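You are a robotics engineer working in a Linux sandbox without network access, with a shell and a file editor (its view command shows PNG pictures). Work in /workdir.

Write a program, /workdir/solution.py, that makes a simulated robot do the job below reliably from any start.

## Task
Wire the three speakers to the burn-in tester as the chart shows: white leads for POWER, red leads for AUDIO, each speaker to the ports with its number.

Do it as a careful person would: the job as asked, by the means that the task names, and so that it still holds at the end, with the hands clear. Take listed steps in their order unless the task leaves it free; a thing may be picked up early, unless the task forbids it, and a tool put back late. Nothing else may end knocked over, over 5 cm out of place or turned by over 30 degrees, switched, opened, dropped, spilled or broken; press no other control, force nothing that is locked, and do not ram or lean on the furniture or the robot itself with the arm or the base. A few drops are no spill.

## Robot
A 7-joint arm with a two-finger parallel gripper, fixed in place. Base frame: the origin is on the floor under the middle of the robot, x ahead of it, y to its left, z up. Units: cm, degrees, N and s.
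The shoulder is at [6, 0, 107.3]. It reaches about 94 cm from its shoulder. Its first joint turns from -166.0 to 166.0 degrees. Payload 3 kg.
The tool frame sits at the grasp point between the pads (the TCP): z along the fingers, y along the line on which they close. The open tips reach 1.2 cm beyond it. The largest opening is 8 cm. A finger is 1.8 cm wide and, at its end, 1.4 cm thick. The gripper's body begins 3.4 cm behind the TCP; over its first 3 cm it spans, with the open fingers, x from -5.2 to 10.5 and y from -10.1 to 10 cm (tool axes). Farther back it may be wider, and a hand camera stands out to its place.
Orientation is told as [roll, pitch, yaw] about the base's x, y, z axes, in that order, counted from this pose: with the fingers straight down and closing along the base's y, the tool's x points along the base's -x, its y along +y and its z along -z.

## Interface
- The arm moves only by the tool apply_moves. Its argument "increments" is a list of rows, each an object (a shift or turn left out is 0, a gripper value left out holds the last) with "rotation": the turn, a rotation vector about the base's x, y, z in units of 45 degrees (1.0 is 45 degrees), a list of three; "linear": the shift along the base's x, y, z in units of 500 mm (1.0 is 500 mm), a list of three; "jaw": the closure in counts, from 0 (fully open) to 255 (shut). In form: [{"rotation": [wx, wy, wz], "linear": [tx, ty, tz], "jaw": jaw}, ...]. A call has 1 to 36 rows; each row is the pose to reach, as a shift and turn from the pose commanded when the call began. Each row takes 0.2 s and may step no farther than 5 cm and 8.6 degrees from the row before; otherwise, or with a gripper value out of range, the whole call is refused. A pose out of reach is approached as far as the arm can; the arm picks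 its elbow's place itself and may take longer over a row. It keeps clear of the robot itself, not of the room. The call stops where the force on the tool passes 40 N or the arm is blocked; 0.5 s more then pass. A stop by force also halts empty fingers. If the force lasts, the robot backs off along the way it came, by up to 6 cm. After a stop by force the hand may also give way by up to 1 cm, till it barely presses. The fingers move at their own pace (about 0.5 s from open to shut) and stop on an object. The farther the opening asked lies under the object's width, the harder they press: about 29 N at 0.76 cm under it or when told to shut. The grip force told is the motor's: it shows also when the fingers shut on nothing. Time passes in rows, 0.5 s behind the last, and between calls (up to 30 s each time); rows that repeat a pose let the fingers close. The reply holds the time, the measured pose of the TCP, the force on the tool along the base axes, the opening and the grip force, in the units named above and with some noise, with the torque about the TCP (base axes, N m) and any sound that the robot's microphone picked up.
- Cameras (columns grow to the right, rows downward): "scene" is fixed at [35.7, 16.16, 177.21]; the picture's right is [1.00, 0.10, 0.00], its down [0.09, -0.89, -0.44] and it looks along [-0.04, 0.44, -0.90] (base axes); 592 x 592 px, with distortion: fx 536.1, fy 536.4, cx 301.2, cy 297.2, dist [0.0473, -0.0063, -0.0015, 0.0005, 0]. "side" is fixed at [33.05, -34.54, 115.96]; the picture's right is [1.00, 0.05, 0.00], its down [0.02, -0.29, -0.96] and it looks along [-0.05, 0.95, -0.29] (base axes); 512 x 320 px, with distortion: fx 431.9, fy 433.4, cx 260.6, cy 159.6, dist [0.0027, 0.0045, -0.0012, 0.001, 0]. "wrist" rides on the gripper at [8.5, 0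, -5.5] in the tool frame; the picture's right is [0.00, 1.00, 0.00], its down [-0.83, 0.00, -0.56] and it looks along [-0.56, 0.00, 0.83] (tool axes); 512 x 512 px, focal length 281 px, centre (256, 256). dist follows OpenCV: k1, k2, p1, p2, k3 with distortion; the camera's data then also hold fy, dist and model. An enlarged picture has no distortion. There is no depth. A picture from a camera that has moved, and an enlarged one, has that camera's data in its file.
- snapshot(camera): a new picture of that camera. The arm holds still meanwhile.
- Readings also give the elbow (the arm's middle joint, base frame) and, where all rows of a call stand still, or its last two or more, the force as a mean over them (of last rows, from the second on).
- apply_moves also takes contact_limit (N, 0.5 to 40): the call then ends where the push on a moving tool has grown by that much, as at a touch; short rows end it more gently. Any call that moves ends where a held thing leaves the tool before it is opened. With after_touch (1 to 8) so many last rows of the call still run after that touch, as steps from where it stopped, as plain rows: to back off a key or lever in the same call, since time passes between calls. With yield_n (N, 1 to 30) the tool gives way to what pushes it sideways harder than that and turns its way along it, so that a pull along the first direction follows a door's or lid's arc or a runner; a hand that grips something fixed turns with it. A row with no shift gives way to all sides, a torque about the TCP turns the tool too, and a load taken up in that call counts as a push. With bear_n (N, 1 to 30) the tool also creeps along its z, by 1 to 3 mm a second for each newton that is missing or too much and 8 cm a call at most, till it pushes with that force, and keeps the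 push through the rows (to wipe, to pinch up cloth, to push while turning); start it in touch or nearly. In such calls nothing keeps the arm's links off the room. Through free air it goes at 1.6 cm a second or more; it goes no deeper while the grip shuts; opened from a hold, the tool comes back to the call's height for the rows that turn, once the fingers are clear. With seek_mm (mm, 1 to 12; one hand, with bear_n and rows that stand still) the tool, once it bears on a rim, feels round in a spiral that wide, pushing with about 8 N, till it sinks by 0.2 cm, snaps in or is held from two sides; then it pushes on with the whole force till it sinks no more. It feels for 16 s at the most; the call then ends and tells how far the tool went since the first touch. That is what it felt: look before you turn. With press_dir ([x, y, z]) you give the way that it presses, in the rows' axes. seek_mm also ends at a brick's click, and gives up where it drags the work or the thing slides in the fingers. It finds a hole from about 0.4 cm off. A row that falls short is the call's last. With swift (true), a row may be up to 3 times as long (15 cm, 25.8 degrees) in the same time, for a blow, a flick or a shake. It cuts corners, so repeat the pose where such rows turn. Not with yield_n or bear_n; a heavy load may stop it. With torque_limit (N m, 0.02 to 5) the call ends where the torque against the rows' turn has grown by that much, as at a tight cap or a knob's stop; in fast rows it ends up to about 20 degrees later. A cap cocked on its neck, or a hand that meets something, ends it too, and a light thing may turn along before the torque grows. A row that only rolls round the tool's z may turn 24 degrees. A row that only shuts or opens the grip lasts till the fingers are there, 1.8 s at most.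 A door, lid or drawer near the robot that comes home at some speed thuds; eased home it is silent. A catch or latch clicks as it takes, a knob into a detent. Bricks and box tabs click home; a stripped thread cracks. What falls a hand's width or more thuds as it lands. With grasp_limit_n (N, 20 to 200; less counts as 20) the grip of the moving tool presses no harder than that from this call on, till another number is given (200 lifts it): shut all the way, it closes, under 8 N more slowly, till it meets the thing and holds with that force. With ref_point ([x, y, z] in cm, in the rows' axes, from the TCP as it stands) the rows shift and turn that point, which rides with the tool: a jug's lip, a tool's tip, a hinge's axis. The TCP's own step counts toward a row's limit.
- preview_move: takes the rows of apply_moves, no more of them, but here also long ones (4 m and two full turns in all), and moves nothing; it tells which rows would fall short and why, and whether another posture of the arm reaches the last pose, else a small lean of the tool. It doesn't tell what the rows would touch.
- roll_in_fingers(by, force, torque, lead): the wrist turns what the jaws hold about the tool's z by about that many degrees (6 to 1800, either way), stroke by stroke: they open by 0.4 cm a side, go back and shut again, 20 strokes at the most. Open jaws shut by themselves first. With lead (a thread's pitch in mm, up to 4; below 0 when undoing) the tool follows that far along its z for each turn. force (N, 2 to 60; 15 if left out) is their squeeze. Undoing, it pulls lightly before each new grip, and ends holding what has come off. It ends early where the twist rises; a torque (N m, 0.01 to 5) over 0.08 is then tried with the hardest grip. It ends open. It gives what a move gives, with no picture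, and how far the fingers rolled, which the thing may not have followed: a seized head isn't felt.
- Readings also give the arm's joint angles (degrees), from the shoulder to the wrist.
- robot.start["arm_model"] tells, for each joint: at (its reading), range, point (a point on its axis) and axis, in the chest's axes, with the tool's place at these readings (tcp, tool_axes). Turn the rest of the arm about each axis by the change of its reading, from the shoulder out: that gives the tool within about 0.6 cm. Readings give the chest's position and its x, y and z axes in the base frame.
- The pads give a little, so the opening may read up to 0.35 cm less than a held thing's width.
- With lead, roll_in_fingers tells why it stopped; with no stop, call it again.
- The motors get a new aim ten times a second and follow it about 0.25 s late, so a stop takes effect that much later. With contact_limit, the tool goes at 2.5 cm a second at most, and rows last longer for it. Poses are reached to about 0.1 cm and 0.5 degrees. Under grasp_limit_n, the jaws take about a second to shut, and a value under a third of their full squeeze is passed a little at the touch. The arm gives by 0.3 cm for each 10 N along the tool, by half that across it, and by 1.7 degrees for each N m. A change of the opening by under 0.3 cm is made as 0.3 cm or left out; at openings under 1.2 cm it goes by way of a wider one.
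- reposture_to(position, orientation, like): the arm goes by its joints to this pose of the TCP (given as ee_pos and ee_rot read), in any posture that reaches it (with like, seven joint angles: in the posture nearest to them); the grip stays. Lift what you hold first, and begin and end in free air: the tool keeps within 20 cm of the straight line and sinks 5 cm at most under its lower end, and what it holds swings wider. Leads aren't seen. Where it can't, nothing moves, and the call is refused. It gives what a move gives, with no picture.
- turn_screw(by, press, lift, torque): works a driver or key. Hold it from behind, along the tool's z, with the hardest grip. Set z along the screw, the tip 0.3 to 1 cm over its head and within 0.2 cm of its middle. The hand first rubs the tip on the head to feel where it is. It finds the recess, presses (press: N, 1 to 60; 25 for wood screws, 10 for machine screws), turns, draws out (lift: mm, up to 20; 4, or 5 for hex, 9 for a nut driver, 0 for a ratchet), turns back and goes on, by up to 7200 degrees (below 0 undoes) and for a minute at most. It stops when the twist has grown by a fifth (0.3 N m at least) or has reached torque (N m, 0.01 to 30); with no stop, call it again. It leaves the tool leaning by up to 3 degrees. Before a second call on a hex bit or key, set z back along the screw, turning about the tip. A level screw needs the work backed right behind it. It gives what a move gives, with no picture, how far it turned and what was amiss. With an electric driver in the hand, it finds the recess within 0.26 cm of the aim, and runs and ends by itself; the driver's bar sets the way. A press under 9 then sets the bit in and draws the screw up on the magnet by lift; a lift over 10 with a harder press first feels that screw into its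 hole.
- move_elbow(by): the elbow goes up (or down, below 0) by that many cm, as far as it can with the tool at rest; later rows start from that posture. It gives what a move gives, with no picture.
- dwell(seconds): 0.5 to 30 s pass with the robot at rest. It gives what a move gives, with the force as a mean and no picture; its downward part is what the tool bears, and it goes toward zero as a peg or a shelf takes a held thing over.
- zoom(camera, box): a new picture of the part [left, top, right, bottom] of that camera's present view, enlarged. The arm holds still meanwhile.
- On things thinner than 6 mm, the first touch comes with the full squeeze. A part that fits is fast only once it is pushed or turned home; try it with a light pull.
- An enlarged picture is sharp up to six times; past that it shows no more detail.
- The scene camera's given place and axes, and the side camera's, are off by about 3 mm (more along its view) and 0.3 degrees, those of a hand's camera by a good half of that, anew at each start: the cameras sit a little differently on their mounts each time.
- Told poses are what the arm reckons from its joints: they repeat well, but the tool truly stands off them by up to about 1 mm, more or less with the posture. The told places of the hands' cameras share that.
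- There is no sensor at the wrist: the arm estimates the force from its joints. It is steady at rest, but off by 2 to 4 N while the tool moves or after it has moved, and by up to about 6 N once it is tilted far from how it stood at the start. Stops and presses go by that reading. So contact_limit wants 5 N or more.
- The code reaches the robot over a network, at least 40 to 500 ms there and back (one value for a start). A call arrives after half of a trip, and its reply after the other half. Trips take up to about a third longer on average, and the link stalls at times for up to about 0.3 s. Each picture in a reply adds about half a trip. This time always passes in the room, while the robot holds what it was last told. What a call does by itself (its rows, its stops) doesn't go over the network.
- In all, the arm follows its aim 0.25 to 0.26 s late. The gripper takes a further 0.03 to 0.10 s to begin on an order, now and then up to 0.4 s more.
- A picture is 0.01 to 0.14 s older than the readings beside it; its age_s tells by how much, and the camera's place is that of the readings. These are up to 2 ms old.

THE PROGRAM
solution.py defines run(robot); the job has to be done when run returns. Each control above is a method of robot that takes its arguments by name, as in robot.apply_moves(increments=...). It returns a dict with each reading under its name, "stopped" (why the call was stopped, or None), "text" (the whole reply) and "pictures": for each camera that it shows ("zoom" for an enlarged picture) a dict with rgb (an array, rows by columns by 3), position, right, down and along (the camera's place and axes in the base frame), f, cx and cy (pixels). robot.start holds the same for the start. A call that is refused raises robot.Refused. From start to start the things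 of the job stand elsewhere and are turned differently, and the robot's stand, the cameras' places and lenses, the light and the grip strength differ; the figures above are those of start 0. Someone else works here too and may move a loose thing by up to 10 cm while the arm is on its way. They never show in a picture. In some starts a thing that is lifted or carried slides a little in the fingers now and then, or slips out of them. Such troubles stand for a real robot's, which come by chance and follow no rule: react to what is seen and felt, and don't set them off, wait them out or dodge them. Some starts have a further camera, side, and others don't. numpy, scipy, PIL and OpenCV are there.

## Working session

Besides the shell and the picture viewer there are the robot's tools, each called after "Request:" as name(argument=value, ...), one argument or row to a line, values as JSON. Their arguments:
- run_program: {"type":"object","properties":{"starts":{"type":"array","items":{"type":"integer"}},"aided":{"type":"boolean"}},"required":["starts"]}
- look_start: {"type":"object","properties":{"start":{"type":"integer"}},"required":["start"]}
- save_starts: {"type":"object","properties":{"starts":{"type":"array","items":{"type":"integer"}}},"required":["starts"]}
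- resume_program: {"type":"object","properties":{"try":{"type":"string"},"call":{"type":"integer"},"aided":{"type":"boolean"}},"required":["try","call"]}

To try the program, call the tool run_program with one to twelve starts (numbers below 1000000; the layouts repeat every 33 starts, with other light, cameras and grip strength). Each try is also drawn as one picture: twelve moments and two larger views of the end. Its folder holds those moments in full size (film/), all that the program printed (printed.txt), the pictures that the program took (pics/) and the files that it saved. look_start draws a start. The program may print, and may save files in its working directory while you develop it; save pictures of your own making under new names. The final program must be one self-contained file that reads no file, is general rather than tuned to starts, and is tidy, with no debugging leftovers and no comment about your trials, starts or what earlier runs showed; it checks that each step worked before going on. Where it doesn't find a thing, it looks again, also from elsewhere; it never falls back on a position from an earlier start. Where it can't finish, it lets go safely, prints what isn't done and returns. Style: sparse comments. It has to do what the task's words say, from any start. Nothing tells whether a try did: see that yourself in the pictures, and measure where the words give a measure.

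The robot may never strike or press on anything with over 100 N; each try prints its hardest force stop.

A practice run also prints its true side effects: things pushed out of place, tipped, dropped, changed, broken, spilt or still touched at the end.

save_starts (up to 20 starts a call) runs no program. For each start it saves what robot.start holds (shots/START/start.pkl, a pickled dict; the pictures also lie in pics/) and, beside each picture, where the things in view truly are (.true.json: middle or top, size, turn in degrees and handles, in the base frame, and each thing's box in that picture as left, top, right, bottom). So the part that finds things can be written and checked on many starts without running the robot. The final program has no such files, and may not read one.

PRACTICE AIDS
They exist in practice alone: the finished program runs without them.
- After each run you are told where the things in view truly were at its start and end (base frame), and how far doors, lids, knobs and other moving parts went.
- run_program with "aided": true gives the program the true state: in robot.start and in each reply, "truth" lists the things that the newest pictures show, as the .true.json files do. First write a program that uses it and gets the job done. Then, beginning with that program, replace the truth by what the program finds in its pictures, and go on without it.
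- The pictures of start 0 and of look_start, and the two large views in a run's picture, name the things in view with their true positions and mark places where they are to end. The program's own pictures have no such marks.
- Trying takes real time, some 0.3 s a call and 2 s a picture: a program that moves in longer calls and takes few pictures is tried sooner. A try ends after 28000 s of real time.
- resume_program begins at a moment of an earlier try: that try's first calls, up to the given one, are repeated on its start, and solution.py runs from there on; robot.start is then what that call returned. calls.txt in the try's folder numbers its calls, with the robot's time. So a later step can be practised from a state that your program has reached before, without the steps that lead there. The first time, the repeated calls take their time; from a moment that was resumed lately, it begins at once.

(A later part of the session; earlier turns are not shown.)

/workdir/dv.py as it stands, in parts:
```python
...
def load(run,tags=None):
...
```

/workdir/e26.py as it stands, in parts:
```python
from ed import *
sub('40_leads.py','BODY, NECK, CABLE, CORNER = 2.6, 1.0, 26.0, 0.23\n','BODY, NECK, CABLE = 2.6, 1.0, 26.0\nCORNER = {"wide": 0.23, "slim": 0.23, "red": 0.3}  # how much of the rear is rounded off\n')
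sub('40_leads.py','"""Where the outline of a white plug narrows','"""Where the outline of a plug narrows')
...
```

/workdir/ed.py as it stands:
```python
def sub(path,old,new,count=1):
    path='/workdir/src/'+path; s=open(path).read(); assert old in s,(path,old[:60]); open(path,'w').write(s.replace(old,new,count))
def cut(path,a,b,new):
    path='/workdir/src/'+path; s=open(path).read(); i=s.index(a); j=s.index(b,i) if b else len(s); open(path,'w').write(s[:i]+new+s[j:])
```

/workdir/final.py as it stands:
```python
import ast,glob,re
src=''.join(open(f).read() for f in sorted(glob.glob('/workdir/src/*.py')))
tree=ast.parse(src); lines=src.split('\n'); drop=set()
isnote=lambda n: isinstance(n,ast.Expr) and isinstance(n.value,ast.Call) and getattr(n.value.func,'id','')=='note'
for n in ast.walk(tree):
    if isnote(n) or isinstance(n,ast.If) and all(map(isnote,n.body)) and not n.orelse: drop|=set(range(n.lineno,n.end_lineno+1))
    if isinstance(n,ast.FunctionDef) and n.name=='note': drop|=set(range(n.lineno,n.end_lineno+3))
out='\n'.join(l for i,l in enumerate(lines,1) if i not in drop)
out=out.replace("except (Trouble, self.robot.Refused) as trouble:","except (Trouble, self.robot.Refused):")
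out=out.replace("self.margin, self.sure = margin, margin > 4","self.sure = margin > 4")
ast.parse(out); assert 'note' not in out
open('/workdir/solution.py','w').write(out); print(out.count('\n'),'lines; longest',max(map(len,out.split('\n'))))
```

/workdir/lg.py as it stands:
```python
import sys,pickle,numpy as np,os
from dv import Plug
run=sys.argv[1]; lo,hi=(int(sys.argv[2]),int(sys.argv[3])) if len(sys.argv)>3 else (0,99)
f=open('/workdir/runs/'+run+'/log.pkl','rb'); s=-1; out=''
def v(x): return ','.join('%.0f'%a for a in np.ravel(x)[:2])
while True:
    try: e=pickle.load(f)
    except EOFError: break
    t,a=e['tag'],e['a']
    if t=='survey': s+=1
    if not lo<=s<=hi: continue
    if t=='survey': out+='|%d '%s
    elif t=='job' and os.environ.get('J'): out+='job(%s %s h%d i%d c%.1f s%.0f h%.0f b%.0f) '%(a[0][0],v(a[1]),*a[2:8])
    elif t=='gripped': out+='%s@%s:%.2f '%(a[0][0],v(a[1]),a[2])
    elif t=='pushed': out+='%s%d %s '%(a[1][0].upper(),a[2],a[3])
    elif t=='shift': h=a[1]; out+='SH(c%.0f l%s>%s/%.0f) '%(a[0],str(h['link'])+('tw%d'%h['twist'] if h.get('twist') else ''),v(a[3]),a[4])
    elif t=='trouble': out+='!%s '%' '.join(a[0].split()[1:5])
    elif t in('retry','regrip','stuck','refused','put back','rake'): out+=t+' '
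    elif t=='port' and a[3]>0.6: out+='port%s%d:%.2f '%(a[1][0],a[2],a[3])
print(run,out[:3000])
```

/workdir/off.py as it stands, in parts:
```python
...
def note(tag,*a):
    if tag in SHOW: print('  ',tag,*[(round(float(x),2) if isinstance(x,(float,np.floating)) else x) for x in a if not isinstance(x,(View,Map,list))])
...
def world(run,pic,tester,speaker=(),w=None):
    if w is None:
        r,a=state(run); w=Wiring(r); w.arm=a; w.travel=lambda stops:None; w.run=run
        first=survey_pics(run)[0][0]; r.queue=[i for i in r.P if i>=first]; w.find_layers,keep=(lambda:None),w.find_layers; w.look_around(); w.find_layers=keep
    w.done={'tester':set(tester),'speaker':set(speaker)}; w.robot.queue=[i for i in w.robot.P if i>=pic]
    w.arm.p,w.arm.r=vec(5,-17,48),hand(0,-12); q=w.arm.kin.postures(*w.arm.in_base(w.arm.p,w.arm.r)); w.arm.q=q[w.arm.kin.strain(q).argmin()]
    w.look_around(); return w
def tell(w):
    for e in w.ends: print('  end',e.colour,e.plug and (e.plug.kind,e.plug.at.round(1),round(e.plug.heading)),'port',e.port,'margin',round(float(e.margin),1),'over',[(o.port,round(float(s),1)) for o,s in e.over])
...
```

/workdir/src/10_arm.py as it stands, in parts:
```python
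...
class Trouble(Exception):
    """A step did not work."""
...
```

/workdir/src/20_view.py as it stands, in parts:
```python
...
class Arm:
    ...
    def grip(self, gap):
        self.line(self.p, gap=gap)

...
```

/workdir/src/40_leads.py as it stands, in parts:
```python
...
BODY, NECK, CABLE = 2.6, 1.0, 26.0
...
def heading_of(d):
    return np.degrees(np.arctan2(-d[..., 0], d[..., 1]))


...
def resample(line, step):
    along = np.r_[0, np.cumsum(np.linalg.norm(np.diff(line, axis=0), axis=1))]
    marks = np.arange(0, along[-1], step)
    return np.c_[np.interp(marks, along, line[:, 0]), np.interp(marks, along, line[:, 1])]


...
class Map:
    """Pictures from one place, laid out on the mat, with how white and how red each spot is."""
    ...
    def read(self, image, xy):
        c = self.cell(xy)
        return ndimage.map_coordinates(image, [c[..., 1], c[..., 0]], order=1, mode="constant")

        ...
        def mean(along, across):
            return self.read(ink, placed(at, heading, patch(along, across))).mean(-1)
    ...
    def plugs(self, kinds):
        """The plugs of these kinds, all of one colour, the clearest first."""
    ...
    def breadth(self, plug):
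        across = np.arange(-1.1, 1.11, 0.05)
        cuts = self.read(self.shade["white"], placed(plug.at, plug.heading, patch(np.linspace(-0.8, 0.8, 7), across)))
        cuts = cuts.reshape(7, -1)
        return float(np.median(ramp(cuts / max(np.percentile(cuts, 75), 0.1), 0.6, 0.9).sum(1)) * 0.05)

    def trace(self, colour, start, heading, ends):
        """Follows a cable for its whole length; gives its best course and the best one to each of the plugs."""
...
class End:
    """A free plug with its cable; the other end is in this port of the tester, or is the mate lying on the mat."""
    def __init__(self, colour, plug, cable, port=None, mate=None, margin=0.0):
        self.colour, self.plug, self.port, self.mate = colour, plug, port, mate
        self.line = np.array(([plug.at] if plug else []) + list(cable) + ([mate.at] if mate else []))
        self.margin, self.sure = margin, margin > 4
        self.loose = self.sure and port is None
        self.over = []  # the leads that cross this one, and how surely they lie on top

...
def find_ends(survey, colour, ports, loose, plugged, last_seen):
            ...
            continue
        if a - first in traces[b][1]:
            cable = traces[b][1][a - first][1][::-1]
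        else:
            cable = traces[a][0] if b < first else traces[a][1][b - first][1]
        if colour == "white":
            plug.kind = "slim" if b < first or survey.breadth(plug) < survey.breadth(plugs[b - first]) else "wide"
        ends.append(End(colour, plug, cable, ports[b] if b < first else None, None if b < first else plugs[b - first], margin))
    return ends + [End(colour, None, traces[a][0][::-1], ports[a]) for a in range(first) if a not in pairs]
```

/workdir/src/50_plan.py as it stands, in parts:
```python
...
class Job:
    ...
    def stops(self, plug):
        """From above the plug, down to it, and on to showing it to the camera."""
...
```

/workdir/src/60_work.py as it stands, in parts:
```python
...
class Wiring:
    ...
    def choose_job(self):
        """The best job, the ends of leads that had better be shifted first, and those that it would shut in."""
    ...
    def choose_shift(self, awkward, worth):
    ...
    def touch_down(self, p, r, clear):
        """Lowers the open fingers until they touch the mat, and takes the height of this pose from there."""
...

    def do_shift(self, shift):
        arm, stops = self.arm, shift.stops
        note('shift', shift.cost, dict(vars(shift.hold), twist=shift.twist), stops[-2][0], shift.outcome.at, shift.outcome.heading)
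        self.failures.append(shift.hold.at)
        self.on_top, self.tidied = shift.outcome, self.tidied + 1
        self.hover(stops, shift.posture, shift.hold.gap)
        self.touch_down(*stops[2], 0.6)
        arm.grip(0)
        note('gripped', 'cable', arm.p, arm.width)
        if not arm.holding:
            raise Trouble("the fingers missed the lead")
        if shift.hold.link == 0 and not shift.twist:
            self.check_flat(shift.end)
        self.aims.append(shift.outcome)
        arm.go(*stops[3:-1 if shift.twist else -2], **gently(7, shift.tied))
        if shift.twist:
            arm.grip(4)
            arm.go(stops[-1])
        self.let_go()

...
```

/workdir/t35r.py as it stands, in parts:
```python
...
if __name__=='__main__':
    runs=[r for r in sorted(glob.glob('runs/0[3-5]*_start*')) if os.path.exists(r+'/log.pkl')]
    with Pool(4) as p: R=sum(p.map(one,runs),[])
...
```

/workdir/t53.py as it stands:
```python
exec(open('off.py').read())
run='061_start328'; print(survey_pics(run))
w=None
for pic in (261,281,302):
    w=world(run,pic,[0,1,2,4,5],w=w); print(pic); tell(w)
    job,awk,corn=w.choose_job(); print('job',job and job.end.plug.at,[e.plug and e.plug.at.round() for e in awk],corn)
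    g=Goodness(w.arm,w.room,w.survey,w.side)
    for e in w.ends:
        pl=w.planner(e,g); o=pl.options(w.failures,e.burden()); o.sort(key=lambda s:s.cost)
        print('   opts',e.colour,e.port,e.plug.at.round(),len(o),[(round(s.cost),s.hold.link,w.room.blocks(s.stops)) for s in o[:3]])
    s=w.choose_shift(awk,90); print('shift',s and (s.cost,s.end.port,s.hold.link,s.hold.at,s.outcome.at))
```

```bash
cd /workdir && python3 final.py && cmp solution.py keep_final2.py && echo same; sed -n 233,275p src/60_work.py; cat src/30_tester.py; cat mkres.py; ls runs | tail -20
```

```text
1680 lines; longest 133
same

    def hover(self, stops, posture, gap):
        self.arm.begin(stops, posture)
        self.arm.go(stops[1], gap=gap, **gently(15, self.room.brushes_loops(stops[:2])))

    def look_closely(self, seen):
        view = self.arm.zoom(raised(seen.at, 0.4), 2.6)
        close = Map([view], seen.at[0] + vec(-5, 5), seen.at[1] + vec(-5, 5), 0.04, self.mat_edge)
        plugs = [plug for plug in close.plugs([seen.kind] + ["on edge"] * (seen.kind != "red")) if plug.same_as(seen, 1.2, 20)]
        note('close', view, close, seen, plugs)
        if not plugs:
            raise Trouble("the plug is no longer where it was seen")
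        plug = Plug(seen.kind, plugs[0].at, plugs[0].heading)
        return plug if plugs[0].kind == "on edge" else refined(view, plug)

    def take(self, job):
        arm, kind = self.arm, job.end.plug.kind
        self.hover(job.stops(job.end.plug), job.posture, WIDTH[kind] + 1.0)
        plug = self.look_closely(job.end.plug)
        stops = job.stops(plug)
        note('dip', plug.dip)
        if plug.dip and self.room.blocks(stops[1:4]):
            stops = job.stops(Plug(kind, plug.at, plug.heading))
        self.touch_down(*stops[2], 0.25)
        arm.grip(0)
        note('gripped', kind, arm.p, arm.width)
        self.check_flat(job.end)
        if not -0.13 < arm.width - GRIPPED[kind] < 0.15:
            raise Trouble("the fingers did not close on the plug")
        self.last_seen.pop(job.end.port, None)
        tied = [e for e in self.ends if e.port is not None and e is not job.end]
        near = any(np.linalg.norm(e.line - job.end.plug.at, axis=1).min() < 3 for e in tied)
        under = any(other in tied and surely > 0.3 for other, surely in job.end.over)
        note('carry', near, under)
        arm.go(*stops[3:], **gently(14, near or under or self.room.brushes_loops(stops[2:4])))
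        if arm.width < GRIPPED[kind] - 0.2:
            raise Trouble("the plug slipped out")

    def push(self, touch, level, limit):
        """Pushes along the port in small steps; tells whether the plug snapped home, is blocked on the rim, or is part way in."""
        arm, rest, sent, outcome = self.arm, self.arm.force.copy(), self.arm.p.copy(), "part way"
        met, load, after_snap = None, np.zeros(3), 0
        for _ in range(33):


# ---------------------------------------------------------------- the tester
# Its frame: x to the right along its face, y into it, z up from the mat.

BUTTONS, BUTTON_SPAN = vec(-1.7, 2.6, 15.3), 22.4


def find_buttons(view, level):
    """The tester's origin and yaw from the speakers' row of three orange buttons at about this level, or None."""
    hsv = cv2.cvtColor(view.rgb, cv2.COLOR_RGB2HSV)
    _, _, stats, centres = cv2.connectedComponentsWithStats(cv2.inRange(hsv, (8, 140, 110), (19, 255, 255)))
    blobs = [i for i in np.argsort(-stats[:, 4])[:25] if i and stats[i, 4] > 8]
    best = None
    for a, b, c in itertools.permutations([view.hit(centres[i], 2, level) for i in blobs], 3):
        span, right = np.linalg.norm(a - c), unit(c - a)
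        miss = abs(span - BUTTON_SPAN) / 2 + np.linalg.norm(a + c - 2 * b)
        inward = np.cross(Z, right)
        if miss < 2.5 and (best is None or miss < best[0]) and inward @ b > 0:
            middle = view.p + (b - view.p) * BUTTON_SPAN / span
            best = miss, middle - np.c_[right, inward, Z] @ BUTTONS, np.degrees(np.arctan2(right[1], right[0]))
    return best and best[1:]


HOLE = {"wide": (1.3, 0.55), "slim": (0.95, 0.38), "red": (0.45, 0.45)}
LOW, HIGH = 3.1, 9.9
TESTER_PORTS = [("wide", vec(x, 0, LOW)) for x in (-13.1, -8.5, -3.9)] + [("red", vec(x, 0, LOW)) for x in (3.9, 8.5, 13.1)]
GROUPS = {"white": (0, 1, 2), "red": (5, 4, 3)}  # the ports in the order in which they are filled
SPEAKERS = (-11.2, 0.0, 11.2)
TESTER_OUTLINE = np.array([(s * x, y, z) for s in (1, -1) for x, y, z in
                           ((17.2, 0, 0), (19.7, 4, 0), (17.2, 0, 6), (16.5, 0, 17), (17, 14, 17))])


def plug_kind(side, index):
    return "red" if index in GROUPS["red"] else "wide" if side == "tester" else "slim"


def port_place(side, index):
    kind, place = TESTER_PORTS[index]
    return place if side == "tester" else vec(SPEAKERS[index % 3] + (1.9 if kind == "red" else -1.9), 0, HIGH)


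def find_hole(view, kind, guess, reach):
    """The middle of a port on the face's plane near the guess, and how well it matches."""
    step, rim = 0.02, 0.06
    half = vec(*HOLE[kind]) / 2 + rim
    span = np.round((half + 0.14) / step) * step
    xz = np.abs(grid(0 * X, X, Z, (-span[0], span[0]), (-span[1], span[1]), step)[..., ::2])
    outside = np.linalg.norm(xz, axis=2) - half[0] if kind == "red" else (xz - half).max(2)
    pattern = np.clip(outside / 0.04 + 0.5, 0, 1).astype(np.float32)
    wide = span + reach
    red = view.sample(grid(guess, X, Z, (-wide[0], wide[0]), (-wide[1], wide[1]), step))[..., 0].astype(np.float32)
    label = np.percentile(red, 75)
    _, score, _, at = cv2.minMaxLoc(cv2.matchTemplate(np.clip(red, 0.6 * label, 0.92 * label), pattern, cv2.TM_CCOEFF_NORMED))
    return guess + vec(at[0] * step - reach, 0, at[1] * step - reach), score


def gap_shade(view, kind, port):
    """Seen from above: the darkest line where a plug meets its port, against the label. The hole's rim shows if it is not home."""
    half = HOLE[kind][0] / 2
    red = view.sample(grid(port, X, Z, (-half, half), (-0.3, 1.0), 0.02))[..., 0].mean(1)
    return red[:40].min() / np.median(red[-12:])


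def fit_tester(views):
    """Shift and yaw of the tester against the working frame, from its six ports."""
    sights = []
    for view, (kind, port) in itertools.product(views, TESTER_PORTS):
        if view.shows(port, 45):
            place, score = find_hole(view, kind, port, 1.0)
            if score > 0.75:
                sights.append((view, port, view.pixel(place)))
    if len({port[0] for _, port, _ in sights}) < 4:
        raise Trouble("the tester's ports are not in sight")
    fit = least_squares(lambda x: np.concatenate([v.pixel(x[:3] + turn(2, x[3]) @ port) - uv for v, port, uv in sights]),
                        np.zeros(4), loss="soft_l1")
    return fit.x[:3], fit.x[3]
# usage: mkres.py RUN survey_index  -> writes res.py (state literals), prints the call to resume at
import sys,re
from dv import *
run,i=sys.argv[1],int(sys.argv[2]); L=load(run,['survey','calibrated']); cal=L[0]; e=L[1+i]
st=pickle.load(open('shots/%d/start.pkl'%(int(run.split('start')[1])%33),'rb'))
t=[float(re.match(r'\d+ t(\d+)',l).group(1)) for l in open('runs/%s/log.txt'%run) if l.startswith('%d t'%e['n']) and ' survey' in l][0]
calls=[l.split() for l in open('runs/%s/calls.txt'%run)]
c=[x for x in calls if float(x[1])<=t+0.5 and x[3]=='reposture_to'][-1]; print('resume at',c,'t',t)
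S=dict(origin=e['origin'].tolist(),axes=e['axes'].tolist(),done={k:sorted(v) for k,v in e['done'].items()},mat=e['mat_edge'].tolist(),shift=cal['a'][0].tolist(),
       model={k:np.array(v).tolist() for k,v in st['arm_model'].items() if k in('point','range')})
open('res.py','w').write('''
S=%r
class Fake:
    def __init__(s,robot): s.r=robot; s.start=dict(robot.start,arm_model=S['model'],pictures=robot.snapshot(camera='wrist')['pictures'])
    def __getattr__(s,k): return getattr(s.r,k)
def resumed(robot):
    w=_W[0]=Wiring(Fake(robot)); a=w.arm; a.origin,a.axes,a.mount_shift=np.array(S['origin']),np.array(S['axes']),np.array(S['shift']); a.read(a.reply)
    w.done={k:set(v) for k,v in S['done'].items()}; w.mat_edge=np.array(S['mat']); w.find_tester=w.calibrate=lambda:None
    return w
def run(robot):
    w=resumed(robot); w.ROUNDS=globals().get('NR',20)
    try: w.work(); print('DONE',sum(map(len,w.done.values())))
    except Exception:
        import traceback; print(traceback.format_exc()[-600:])
'''%S)
060_start318
060_start319
060_start320
060_start321
060_start322
060_start323
061_start324
061_start325
061_start326
061_start327
061_start328
061_start329
061_start330
061_start331
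061_start332
061_start333
061_start334
061_start335
062_start325
063_start327
```

```bash
cd /workdir && cat t50.py t39.py t49.py; timeout 550 python3 t53.py
```

```text
# whole surveys of a final-build run, side by side: t50.py RUN "i,j" [cols]
from dv import *
run=sys.argv[1]; fs=sorted(glob.glob('runs/%s/pics/*zoom.json'%run),key=lambda f:int(os.path.basename(f).split('_')[0]))
D=[(int(os.path.basename(f).split('_')[0]),f,json.load(open(f))) for f in fs]
groups=[]
for n,f,d in D:
    if d['position'][2]<125: continue
    if groups and np.allclose(d['position'],groups[-1][-1][2]['position'],atol=0.02) and n<=groups[-1][-1][0]+2: groups[-1].append((n,f,d))
    else: groups.append([(n,f,d)])
groups=[g for g in groups if len(g)>=3]
print(len(groups),[g[0][0] for g in groups])
def view(f,d):
    d=dict(d); d['rgb']=cv2.imread(f[:-4]+'png')[...,::-1].copy(); return View(d)
v=view(*groups[0][2][1:]); 
# frame from the camera's place: the survey pose is (5,-17,48), hand(0,-12)
R=hand(0,-12); cam=vec(5,-17,48)+R@EYE[0]
vs=[view(*g[1:]) for g in groups[0][:3]]
right=-unit(vs[0].r[:,0]*vec(1,1,0))
axes=np.c_[right,np.cross(Z,right),Z]; origin=v.p-axes@cam
ims=[];lab=[]
for i in eval('[%s]'%sys.argv[2]):
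    pts=grid(0.4*Z,X,Y,(-36,40),(-27,4),0.15)@axes.T+origin; im=np.zeros(pts.shape,np.uint8)
    for g in groups[i][:3]:
        v=view(*g[1:]); m=v.shows(pts,1); im[m]=v.sample(pts)[m]
    ims.append(im[::-1]); lab.append('%d pic%d'%(i,groups[i][0][0]))
show(ims,int(sys.argv[3]) if len(sys.argv)>3 else 3,lab)
import sys,glob,os
run=sys.argv[1]; calls=[l.split() for l in open('runs/%s/calls.txt'%run)]
pics=iter(sorted(int(os.path.basename(f).split('_')[0]) for f in glob.glob('runs/%s/pics/*zoom.json'%run)))
t=0;line=[];prev=''
for i,c in enumerate(calls):
    d=float(c[1])-t;t=float(c[1]);k=c[3][0]
    if k=='r' and [x[3] for x in calls[i+1:i+4]]==['zoom']*3: print(' '.join(line)[:int(sys.argv[2]) if len(sys.argv)>2 else 230]); line=['[%s]'%c[0]]
    if k=='z':
        p=next(pics)
        if prev!='z': line.append('z%d'%p)
    else: line.append(('R' if k=='r' else '')+'%.1f'%d)
    prev=k
print(' '.join(line)[:int(sys.argv[2]) if len(sys.argv)>2 else 230])
from dv import *
# the last six zooms of each try: the speakers' plugs from above; and the six tester ports from the check before
rows=[]
for run in sorted(glob.glob('runs/%s_start*'%sys.argv[1])):
    fs=sorted(glob.glob(run+'/pics/*zoom.png'),key=lambda f:int(os.path.basename(f).split('_')[0]))
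    ims=[cv2.resize(cv2.imread(f),(128,128),interpolation=cv2.INTER_AREA) for f in fs[-18:-12]+fs[-6:]]
    row=np.hstack(ims); cv2.putText(row,run[-3:],(2,14),0,0.55,(0,255,255),2); rows.append(row)
cv2.imwrite('v/b.png',np.vstack(rows))
[(20, 16), (41, 32), (82, 64), (120, 96), (158, 129), (177, 145), (219, 183), (261, 222), (281, 240), (302, 259), (306, 263)]
261
  end white ('slim', array([-26.4, -19. ]), 84) port 1 margin 29.9 over []
  end white ('slim', array([-33. , -14.3]), 69) port 0 margin 29.7 over []
  end white ('slim', array([-19.2, -22.1]), 93) port 2 margin 30.0 over []
  end red ('red', array([ 26. , -14.3]), -99) port None margin 30.0 over [(4, 0.9), (5, 0.9)]
  end red ('red', array([ 27.6, -18.6]), -87) port 4 margin 28.2 over [(None, 0.1)]
  end red ('red', array([ 34.9, -15.3]), -86) port 5 margin 27.2 over [(None, 0.1)]
   job red [ 25.96 -14.3 ] -99 3 0.91 3.9 0 5.5
job None [array([ 26., -14.])] []
   opts white 1 [-26. -19.] 240 [(4, 4, np.False_), (4, 4, np.False_), (4, 4, np.False_)]
   opts white 0 [-33. -14.] 254 [(1, 0, np.False_), (1, 0, np.False_), (2, 0, np.False_)]
   opts white 2 [-19. -22.] 228 [(6, 4, np.False_), (6, 4, np.False_), (6, 4, np.False_)]
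   opts red None [ 26. -14.] 332 [(14, 10, np.False_), (14, 10, np.False_), (14, 10, np.False_)]
   opts red 4 [ 28. -19.] 250 [(6, 4, np.False_), (6, 4, np.False_), (7, 5, np.False_)]
   opts red 5 [ 35. -15.] 247 [(4, 0, np.False_), (4, 0, np.False_), (4, 0, np.False_)]
shift (np.float64(9.608713429164562), 5, 0, array([ 34.95, -15.34]), array([28.01, -8.03]))
281
  end white ('slim', array([-26.4, -19. ]), 84) port 1 margin 30.0 over []
  end white ('slim', array([-33. , -14.3]), 69) port 0 margin 30.0 over []
  end white ('slim', array([-19.2, -22.1]), 93) port 2 margin 30.0 over []
  end red ('red', array([28.2, -8.4]), -39) port 5 margin 28.5 over [(None, 0.0), (None, 0.0)]
  end red ('red', array([ 27.6, -18.6]), -87) port 4 margin 15.9 over [(None, 0.0)]
  end red ('red', array([ 26. , -14.4]), -99) port None margin 15.9 over [(5, 1.0), (5, 1.0), (4, 1.0)]
   job red [ 26.02 -14.35] -99 3 0.63 3.9 0 9.0
job None [array([ 26., -14.])] []
   opts white 1 [-26. -19.] 240 [(4, 4, np.False_), (4, 4, np.False_), (4, 4, np.False_)]
   opts white 0 [-33. -14.] 254 [(1, 0, np.False_), (1, 0, np.False_), (2, 0, np.False_)]
   opts white 2 [-19. -22.] 227 [(6, 6, np.False_), (6, 6, np.False_), (6, 4, np.False_)]
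   opts red 5 [28. -8.] 242 [(5, 0, np.False_), (5, 0, np.False_), (5, 0, np.False_)]
   opts red 4 [ 28. -19.] 234 [(5, 0, np.False_), (5, 0, np.False_), (6, 0, np.False_)]
   opts red None [ 26. -14.] 350 [(13, 0, np.False_), (13, 0, np.False_), (14, 0, np.False_)]
shift (np.float64(11.162215059567549), 5, 0, array([28.18, -8.43]), array([ 33.8 , -12.59]))
302
  end white ('slim', array([-26.4, -18.9]), 83) port 1 margin 30.0 over []
  end white ('slim', array([-33.1, -14.2]), 69) port 0 margin 30.0 over []
  end white ('slim', array([-19.2, -22.1]), 93) port 2 margin 30.0 over []
  end red ('red', array([ 34. , -13.1]), -72) port 5 margin 28.5 over []
  end red ('red', array([ 27.7, -18.6]), -87) port 4 margin 30.0 over []
job None [] []
   opts white 1 [-26. -19.] 241 [(4, 4, np.False_), (4, 4, np.False_), (4, 4, np.False_)]
   opts white 0 [-33. -14.] 254 [(1, 0, np.False_), (1, 0, np.False_), (2, 0, np.False_)]
   opts white 2 [-19. -22.] 227 [(4, 0, np.False_), (4, 0, np.False_), (5, 0, np.False_)]
   opts red 5 [ 34. -13.] 250 [(2, 0, np.False_), (2, 0, np.False_), (2, 0, np.False_)]
   opts red 4 [ 28. -19.] 242 [(3, 0, np.False_), (3, 0, np.False_), (4, 0, np.False_)]
shift None
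```

```bash
cd /workdir && python3 t50.py 061_start328 "0,6,7,8,9" 2
```

```text
10 [20, 82, 120, 158, 177, 219, 261, 281, 302, 306]
```

View /workdir/v/a.png

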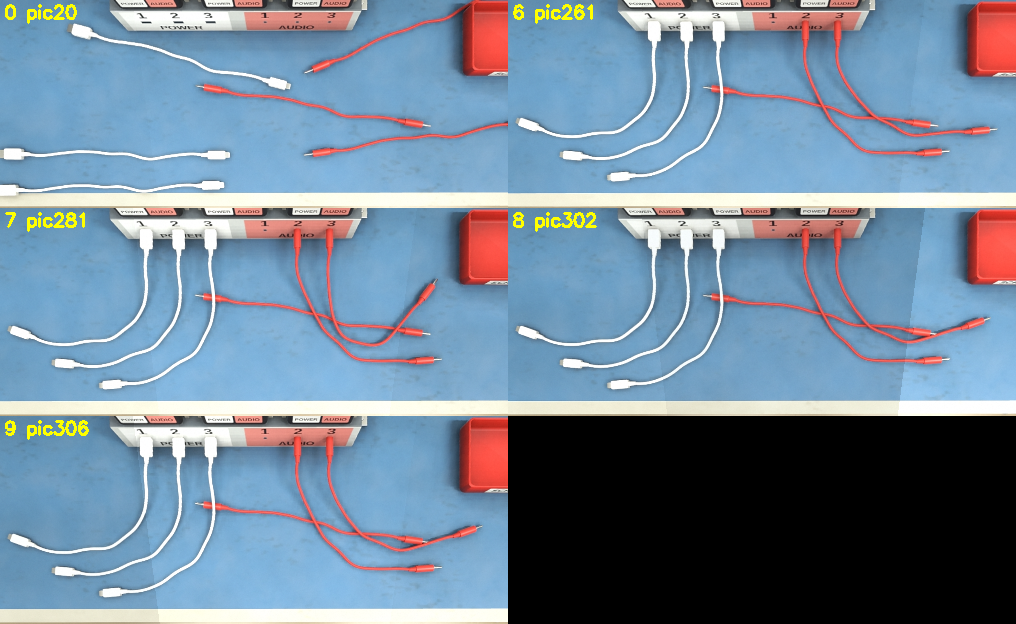

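```bash
cd /workdir && cat > e27.py <<'EOF'
from ed import *
sub('40_leads.py',"        self.loose = self.sure and port is None\n","        self.loose = port is None and (self.sure or plug is None)\n")
sub('40_leads.py',"""    return ends + [End(colour, None, traces[a][0][::-1], ports[a]) for a in range(first) if a not in pairs]
""","""    ends += [End(colour, None, traces[a][0][::-1], ports[a]) for a in range(first) if a not in pairs]
    if loose and all(e.port is not None for e in ends):
        ends += stray_lead(survey, colour, np.concatenate([seated.data] + [resample(e.line, 0.2) for e in ends]))
    return ends


def stray_lead(survey, colour, known):
    \"\"\"A loose lead whose plugs are both covered, traced from the longest piece that no other lead accounts for.\"\"\"
    inked, points = survey.ink[colour] > 0.6, np.stack([survey.x, survey.y], -1)
    inked[inked] = cKDTree(known).query(points[inked])[0] > 1
    labels, _ = ndimage.label(inked, np.ones((3, 3)))
    piece = points[labels == 1 + np.bincount(labels.ravel(), minlength=2)[1:].argmax()]
    if len(piece) * survey.step ** 2 < 1.5:
        return []
    near = piece[np.linalg.norm(piece - piece[np.linalg.norm(piece - piece.mean(0), axis=1).argmin()], axis=1) < 1]
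    heading = heading_of(np.linalg.svd(near - near.mean(0))[2][0])
    one, other = (survey.trace(colour, near.mean(0), heading + half_turn, [])[0] for half_turn in (0, 180))
    line, count = resample(np.r_[one[::-1], other[1:]], 0.5), int((CABLE + 2 * NECK + BODY) / 0.5)
    worth = survey.read(survey.leads, line) - 0.5 * (cKDTree(known).query(line)[0] < 0.4)
    begin = np.convolve(worth, np.ones(count), "valid").argmax()
    return [End(colour, None, line[begin:begin + count])]
""")
sub('60_work.py',"""        self.touch_down(*stops[2], 0.6)
        arm.grip(0)
        note('gripped', 'cable', arm.p, arm.width)
        if not arm.holding:
            raise Trouble("the fingers missed the lead")
""","""        self.touch_down(*stops[2], 0.6)
        self.pinch(shift.hold.gap)
""")
sub('60_work.py',"""    def do_shift(self, shift):
""","""    def pinch(self, gap):
        \"\"\"A cable may arch over the mat, so fingers that shut on nothing try again higher up.\"\"\"
        arm = self.arm
        for _ in range(3):
            arm.grip(0)
            note('gripped', 'cable', arm.p, arm.width)
            if arm.holding:
                return
            arm.grip(gap)
            arm.line(arm.p + 1.3 * Z)
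        raise Trouble("the fingers missed the lead")

    def do_shift(self, shift):
""")
EOF
python3 e27.py && cat > t55.py <<'EOF'
exec(open('off.py').read())
run='061_start328'
w=world(run,302,[0,1,2,4,5]); tell(w) if 0 else None
for e in w.ends: print(e.colour,e.port,e.loose,e.line[0].round(1),e.line[-1].round(1),len(e.line))
job,awk,corn=w.choose_job(); print('job',job,len(awk),corn)
s=w.choose_shift(awk,90); print('shift',s and (s.cost,s.end.port,s.hold.link,s.hold.at,s.outcome.at,s.outcome.heading))
EOF
sed -i 's/^w=world(run,302.*/r,a=state(run); w=Wiring(r); w.arm=a; w.travel=lambda s:None; w.find_layers=lambda:None; r.queue=[i for i in r.P if i>=20]; w.look_around(); w=world(run,302,[0,1,2,4,5],w=w)/' t55.py; cat dv.py | head -20; timeout 500 python3 t55.py
```

```text
import pickle,glob,sys,json,os,time,mont
for _f in sorted(glob.glob('/workdir/src/*.py')): exec(compile(open(_f).read(),_f,'exec'))
np.set_printoptions(precision=2,suppress=True,linewidth=200)
def asview(d):
    v=View.__new__(View); v.__dict__.update(d); return v
def loadlog(run):
    o,M,log=pickle.load(open(run+'/log.pkl','rb'))
    return o,M,[(l[0],asview(l[1]))+l[2:] if isinstance(l[1],dict) and 'rgb' in l[1] else l for l in log]
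def show(ims,cols,labels=None,out='/workdir/v/a.png'):
    mont.mont([np.ascontiguousarray(i[...,::-1]) if i.ndim==3 else cv2.cvtColor(np.clip(i,0,255).astype(np.uint8),cv2.COLOR_GRAY2BGR) for i in ims],cols,out,labels)
def _rv(x):
    if isinstance(x,dict) and x.get('_view'):
        d=dict(x); d['rgb']=cv2.imdecode(d['rgb'],1); return asview(d)
    if isinstance(x,list): return [_rv(v) for v in x]
    return x
def load(run,tags=None):
    if not run.startswith('runs'): run='runs/'+run
    out=[]
    with open('/workdir/'+run+'/log.pkl','rb') as f:
        while True:
white 1 False [-26.4 -18.9] [-9.2 -2.6] 56
white 0 False [-33.1 -14.2] [-14.2  -2.6] 55
white 2 False [-19.2 -22.1] [-4.4 -2.6] 56
red 5 False [ 34.  -13.1] [13.4 -2.6] 55
red 4 False [ 27.7 -18.6] [ 8.7 -2.6] 56
red None True [ 26.2 -14.8] [-3.  -9.1] 61
job None 1 []
shift (np.float64(12.99553655460951), None, 12, array([ 14.49, -12.74]), array([  0., -19.]), 105.00000000000006)
```

```bash
cd /workdir && python3 t50.py 061_start327 "0,1,2,3,4,5,6,7,8,9,10,11,12,13,14" 3
```

```text
57 [72, 114, 172, 216, 258, 277, 293, 311, 323, 342, 358, 376, 394, 408, 422, 456, 476, 495, 512, 528, 543, 573, 590, 605, 621, 639, 656, 681, 696, 713, 730, 748, 768, 803, 837, 869, 904, 940, 1007, 1034, 1062, 1091, 1117, 1144, 1170, 1197, 1223, 1280, 1313, 1341, 1369, 1386, 1398, 1410, 1427, 1471, 1487]
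```

View /workdir/v/a.png

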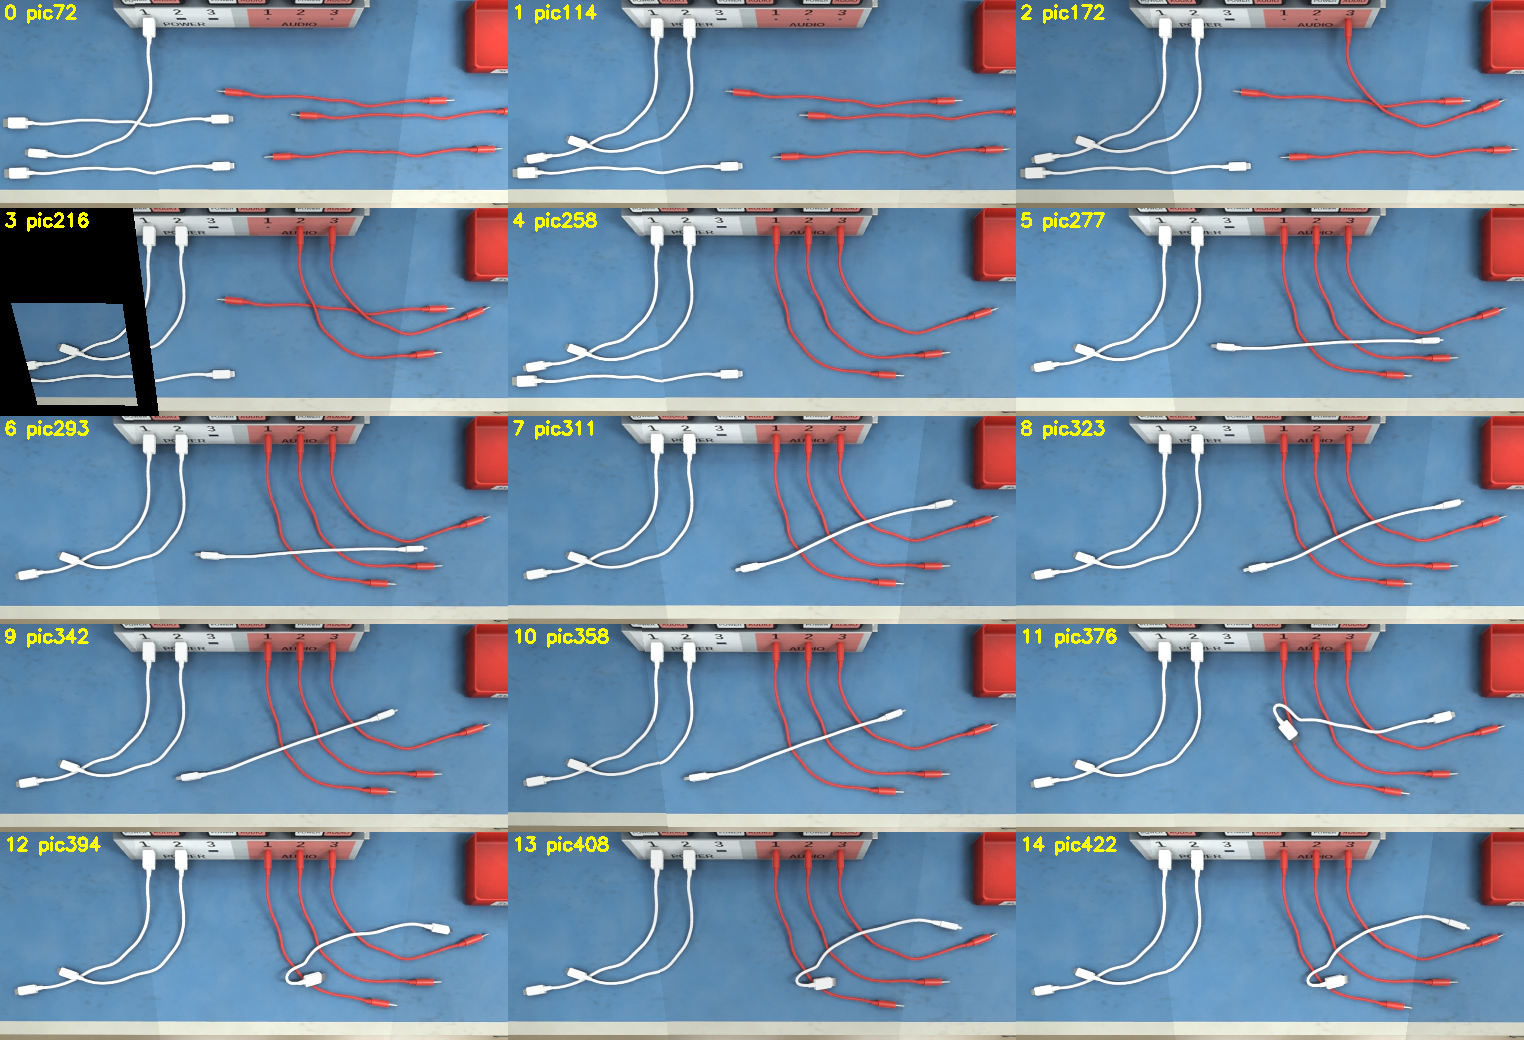

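```bash
cd /workdir && grep -l "does not lie flat" runs/*/log.txt | tr '\n' ' '; echo; cat lg.sh; python3 t39.py 061_start327 | sed -n 6,14p
```

```text
runs/030_start120/log.txt runs/030_start129/log.txt runs/034_start179/log.txt runs/034_start194/log.txt runs/042_start179/log.txt runs/043_start194/log.txt runs/044_start211/log.txt runs/047_start211/log.txt runs/050_start240/log.txt runs/052_start279/log.txt runs/058_start132/log.txt 
#!/bin/sh
python3 /workdir/lg.py "$@"
[184] R2.4 z215 R3.2 1.6 z223 4.5 3.1 1.0 1.2 27.7 z231 1.4 z233 1.3 1.0 1.1 1.0 1.0 1.0 1.0 1.0 1.0 1.0 1.0 1.0 1.0 1.0 1.0 1.0 1.0 1.0 1.0 1.0 1.2 2.9
[224] R2.6 z258 R4.1 1.6 5.0 3.1 1.0 1.0 6.0 0.8 1.8 1.3 1.4 1.6
[241] R2.4 z277 R3.6 1.6 z283 4.5 3.4 1.0 1.2 1.2 1.4 1.6
[256] R2.1 z293 R3.7 1.6 5.0 3.3 1.0 1.2 5.2 0.8 1.9 1.1 1.4 1.6
[273] R3.6 z311 R3.6 1.6 z318 1.4 0.9 1.7
[284] R2.6 z323 R6.5 1.6 5.0 3.0 1.0 1.1 4.9 0.8 1.8 1.2 1.3 1.6
[301] R2.6 z342 R5.7 1.6 z348 4.5 3.4 1.0 1.3 1.2 1.4 1.6
[316] R2.2 z358 R6.3 1.6 5.0 3.1 1.0 1.2 4.4 0.8 2.0 1.2 1.4 1.6
[333] R2.6 z376 R4.1 1.6 5.0 3.2 1.0 1.2 5.4 0.8 2.3 1.1 1.4 1.6
```

```bash
cd /workdir && cat > t56.py <<'EOF'
# white shifts in the debug logs: hold link against how broad the plugs are afterwards
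from dv import *
import re
rows=[]
for run in sorted(glob.glob('runs/0[3-5]*_start*')):
    if not os.path.exists(run+'/log.pkl'): continue
    try: L=load(run,['survey','shift','trouble','gripped'])
    except Exception as e: continue
    for i,e in enumerate(L):
        if e['tag']!='shift': continue
        before=[x for x in L[:i] if x['tag']=='survey']; after=[x for x in L[i:] if x['tag']=='survey']
        if not before or not after or not isinstance(e['a'][1],dict): continue
        h=e['a'][1]; ends=before[-1]['a'][1]
        if not ends: continue
        own=min(ends,key=lambda x:np.linalg.norm(resample(x['line'],0.3)-h['at'],axis=1).min())
        if own['colour']!='white': continue
        j=L.index(after[0]) if 0 else i+[x['tag'] for x in L[i:]].index('survey')
        if any(x['tag']=='trouble' for x in L[i:j]): continue
        def kinds(s,at):
            m=Map(s['a'][2],(-42,50),(-29,10),0.08,s['mat_edge']); P=m.plugs(['wide','slim','on edge'])
            p=min(P,key=lambda p:np.linalg.norm(p.at-at)); return p.kind,round(m.breadth(p),2),round(float(np.linalg.norm(p.at-at)),1)
        try: b=kinds(before[-1],own['line'][0]); a=kinds(after[0],e['a'][3])
        except Exception as x: continue
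        rows.append((run[5:],e['n'],own['port'],h['link'],h['flip'],h['lean'],h.get('twist',0),b,a)); print(*rows[-1],flush=True)
pickle.dump(rows,open('edge.pkl','wb'))
EOF
timeout 570 python3 t56.py > v/edge.txt; wc -l v/edge.txt; tail -3 v/edge.txt
```

```text
189 v/edge.txt
059_start254 13 None 0 0 0 0.0 ('wide', 1.54, 0.0) ('wide', 1.51, 0.1)
059_start306 66 None 7 180 15 0.0 ('wide', 1.59, 0.0) ('wide', 1.54, 1.2)
059_start306 172 None 4 0 0 0.0 ('slim', 1.16, 0.0) ('wide', 1.56, 0.1)
```

```bash
cd /workdir && python3 - <<'EOF'
import pickle,collections
R=pickle.load(open('edge.pkl','rb'))
C=collections.defaultdict(lambda:[0,0])
for run,n,port,link,flip,lean,tw,b,a in R:
    if b[0]=='on edge' or b[1]<1.02: continue
    k=('loose' if port is None else 'tied', 0 if link==0 else '4-5' if link<6 else '6-8' if link<9 else '10+')
    bad=a[0]=='on edge' or a[1]<1.02
    C[k][0]+=1; C[k][1]+=bad
    if bad: print(run,n,port,link,flip,lean,b,a)
for k in sorted(C,key=str): print(k,C[k])
print('from edge')
for r in R:
    if r[7][0]=='on edge' or r[7][1]<1.02: print(*r)
EOF
```

```text
030_start129 134 None 4 0 0 ('wide', 1.55, 0.0) ('on edge', 0.86, 0.4)
034_start179 372 1 8 0 0 ('slim', 1.17, 0.0) ('on edge', 0.72, 1.6)
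034_start179 384 1 4 0 0 ('slim', 1.09, 0.0) ('on edge', 0.73, 0.3)
034_start194 14 None 4 180 30 ('slim', 1.22, 0.0) ('on edge', 1.02, 1.2)
034_start194 389 0 4 180 0 ('slim', 1.08, 0.0) ('on edge', 0.79, 1.2)
041_start179 7 1 10 0 0 ('slim', 1.07, 0.0) ('on edge', 0.7, 5.4)
043_start194 176 0 0 0 0 ('slim', 1.13, 0.0) ('slim', 0.94, 0.9)
047_start211 63 1 6 180 0 ('slim', 1.13, 0.0) ('on edge', 0.74, 12.0)
050_start245 192 1 10 0 0 ('slim', 1.37, 3.3) ('on edge', 0.7, 7.1)
058_start132 142 None 4 0 0 ('wide', 1.54, 0.0) ('on edge', 0.9, 0.3)
('loose', '10+') [3, 0]
('loose', '4-5') [26, 3]
('loose', '6-8') [10, 0]
('loose', 0) [45, 0]
('tied', '10+') [4, 2]
('tied', '4-5') [11, 2]
('tied', '6-8') [9, 2]
('tied', 0) [35, 1]
from edge
030_start129 142 None 0 0 0 -60 ('slim', 0.91, 0.0) ('on edge', 0.86, 2.6)
030_start129 146 None 4 180 0 0.0 ('on edge', 0.86, 0.0) ('on edge', 0.87, 0.4)
030_start129 154 None 0 0 0 60 ('on edge', 0.89, 0.0) ('wide', 1.6, 1.1)
033_start135 242 None 4 0 0 0.0 ('slim', 0.78, 0.0) ('wide', 1.51, 0.8)
033_start135 482 None 4 180 30 0.0 ('slim', 0.97, 0.0) ('wide', 1.5, 1.7)
033_start135 710 None 4 0 0 0.0 ('slim', 0.94, 0.0) ('slim', 0.96, 1.0)
033_start150 203 None 4 0 0 0.0 ('slim', 0.59, 0.0) ('slim', 1.16, 0.1)
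034_start176 196 None 8 0 0 0.0 ('slim', 0.82, 0.0) ('wide', 1.51, 0.7)
034_start179 296 1 0 0 0 -60 ('on edge', 0.72, 0.0) ('on edge', 0.74, 0.7)
034_start179 356 1 0 0 0 60 ('on edge', 0.91, 0.0) ('on edge', 0.81, 6.2)
034_start179 360 1 4 0 0 0.0 ('on edge', 0.81, 0.0) ('on edge', 0.73, 0.1)
034_start179 368 1 0 0 0 -60 ('on edge', 0.73, 0.0) ('slim', 1.17, 2.8)
034_start179 380 1 0 0 0 60 ('on edge', 0.72, 0.0) ('slim', 1.09, 6.7)
034_start179 388 1 8 0 0 0.0 ('on edge', 0.73, 0.0) ('on edge', 0.71, 1.3)
034_start179 396 1 0 0 0 -60 ('on edge', 0.72, 0.0) ('on edge', 0.72, 1.9)
034_start179 400 1 4 0 0 0.0 ('on edge', 0.72, 0.0) ('on edge', 0.74, 0.6)
034_start179 404 1 10 0 0 0.0 ('on edge', 0.74, 0.0) ('on edge', 0.73, 0.7)
034_start179 408 1 4 0 0 0.0 ('on edge', 0.73, 0.0) ('on edge', 0.71, 0.1)
034_start179 412 1 10 0 0 0.0 ('on edge', 0.71, 0.0) ('on edge', 0.72, 1.0)
034_start179 420 1 0 0 0 60 ('on edge', 0.72, 0.0) ('on edge', 0.8, 5.9)
034_start179 424 1 8 0 0 0.0 ('on edge', 0.8, 0.0) ('on edge', 0.71, 1.4)
034_start179 428 1 4 0 0 0.0 ('on edge', 0.71, 0.0) ('on edge', 0.72, 0.2)
034_start179 436 1 0 0 0 -60 ('on edge', 0.71, 0.0) ('on edge', 0.71, 1.4)
034_start179 440 1 12 0 0 0.0 ('on edge', 0.71, 0.0) ('on edge', 0.72, 4.5)
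034_start179 444 1 10 0 0 0.0 ('on edge', 0.72, 0.0) ('on edge', 0.72, 1.0)
034_start179 452 1 0 0 0 60 ('on edge', 0.72, 0.0) ('on edge', 0.73, 5.4)
034_start179 456 1 4 0 0 0.0 ('on edge', 0.73, 0.0) ('on edge', 0.72, 0.2)
034_start194 67 None 6 0 0 0.0 ('slim', 1.01, 0.0) ('wide', 1.53, 2.3)
034_start194 217 0 0 180 0 -60 ('on edge', 0.73, 0.0) ('slim', 1.22, 4.1)
034_start194 334 0 0 0 0 -60 ('slim', 0.91, 0.0) ('on edge', 0.99, 4.4)
034_start194 374 0 0 0 0 -60 ('slim', 0.93, 0.0) ('slim', 1.08, 4.6)
034_start194 409 0 0 0 0 60 ('on edge', 0.77, 0.0) ('on edge', 0.7, 6.2)
034_start194 429 0 0 180 0 -60 ('on edge', 0.71, 0.0) ('slim', 1.53, 18.6)
041_start179 1 1 8 180 0 0.0 ('on edge', 0.75, 0.0) ('slim', 1.1, 1.2)
041_start179 10 1 8 180 0 0.0 ('on edge', 0.7, 0.0) ('on edge', 0.73, 1.7)
042_start179 7 1 4 0 15 0 ('on edge', 0.71, 0.0) ('slim', 1.05, 5.2)
043_start194 15 0 7 0 0 0 ('on edge', 0.72, 0.0) ('slim', 1.13, 2.7)
043_start194 190 0 6 0 0 0.0 ('slim', 0.94, 0.3) ('slim', 1.14, 5.2)
043_start194 234 0 0 0 0 60 ('on edge', 0.73, 0.0) ('on edge', 0.7, 13.5)
043_start194 242 0 4 180 0 0 ('on edge', 0.71, 0.0) ('on edge', 0.71, 4.8)
044_start211 238 2 4 0 0 0 ('slim', 0.96, 0.0) ('slim', 1.1, 2.4)
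047_start211 89 1 0 0 0 -60 ('on edge', 0.73, 0.0) ('on edge', 0.83, 13.5)
052_start279 412 2 4 180 15 0 ('on edge', 0.86, 0.0) ('on edge', 0.71, 7.4)
052_start279 424 2 4 180 0 0 ('on edge', 0.71, 0.0) ('slim', 1.19, 0.9)
058_start132 158 None 4 0 0 0 ('on edge', 0.9, 0.0) ('wide', 1.57, 0.4)
058_start194 101 None 4 0 0 0.0 ('slim', 0.83, 0.0) ('wide', 1.59, 0.1)
```

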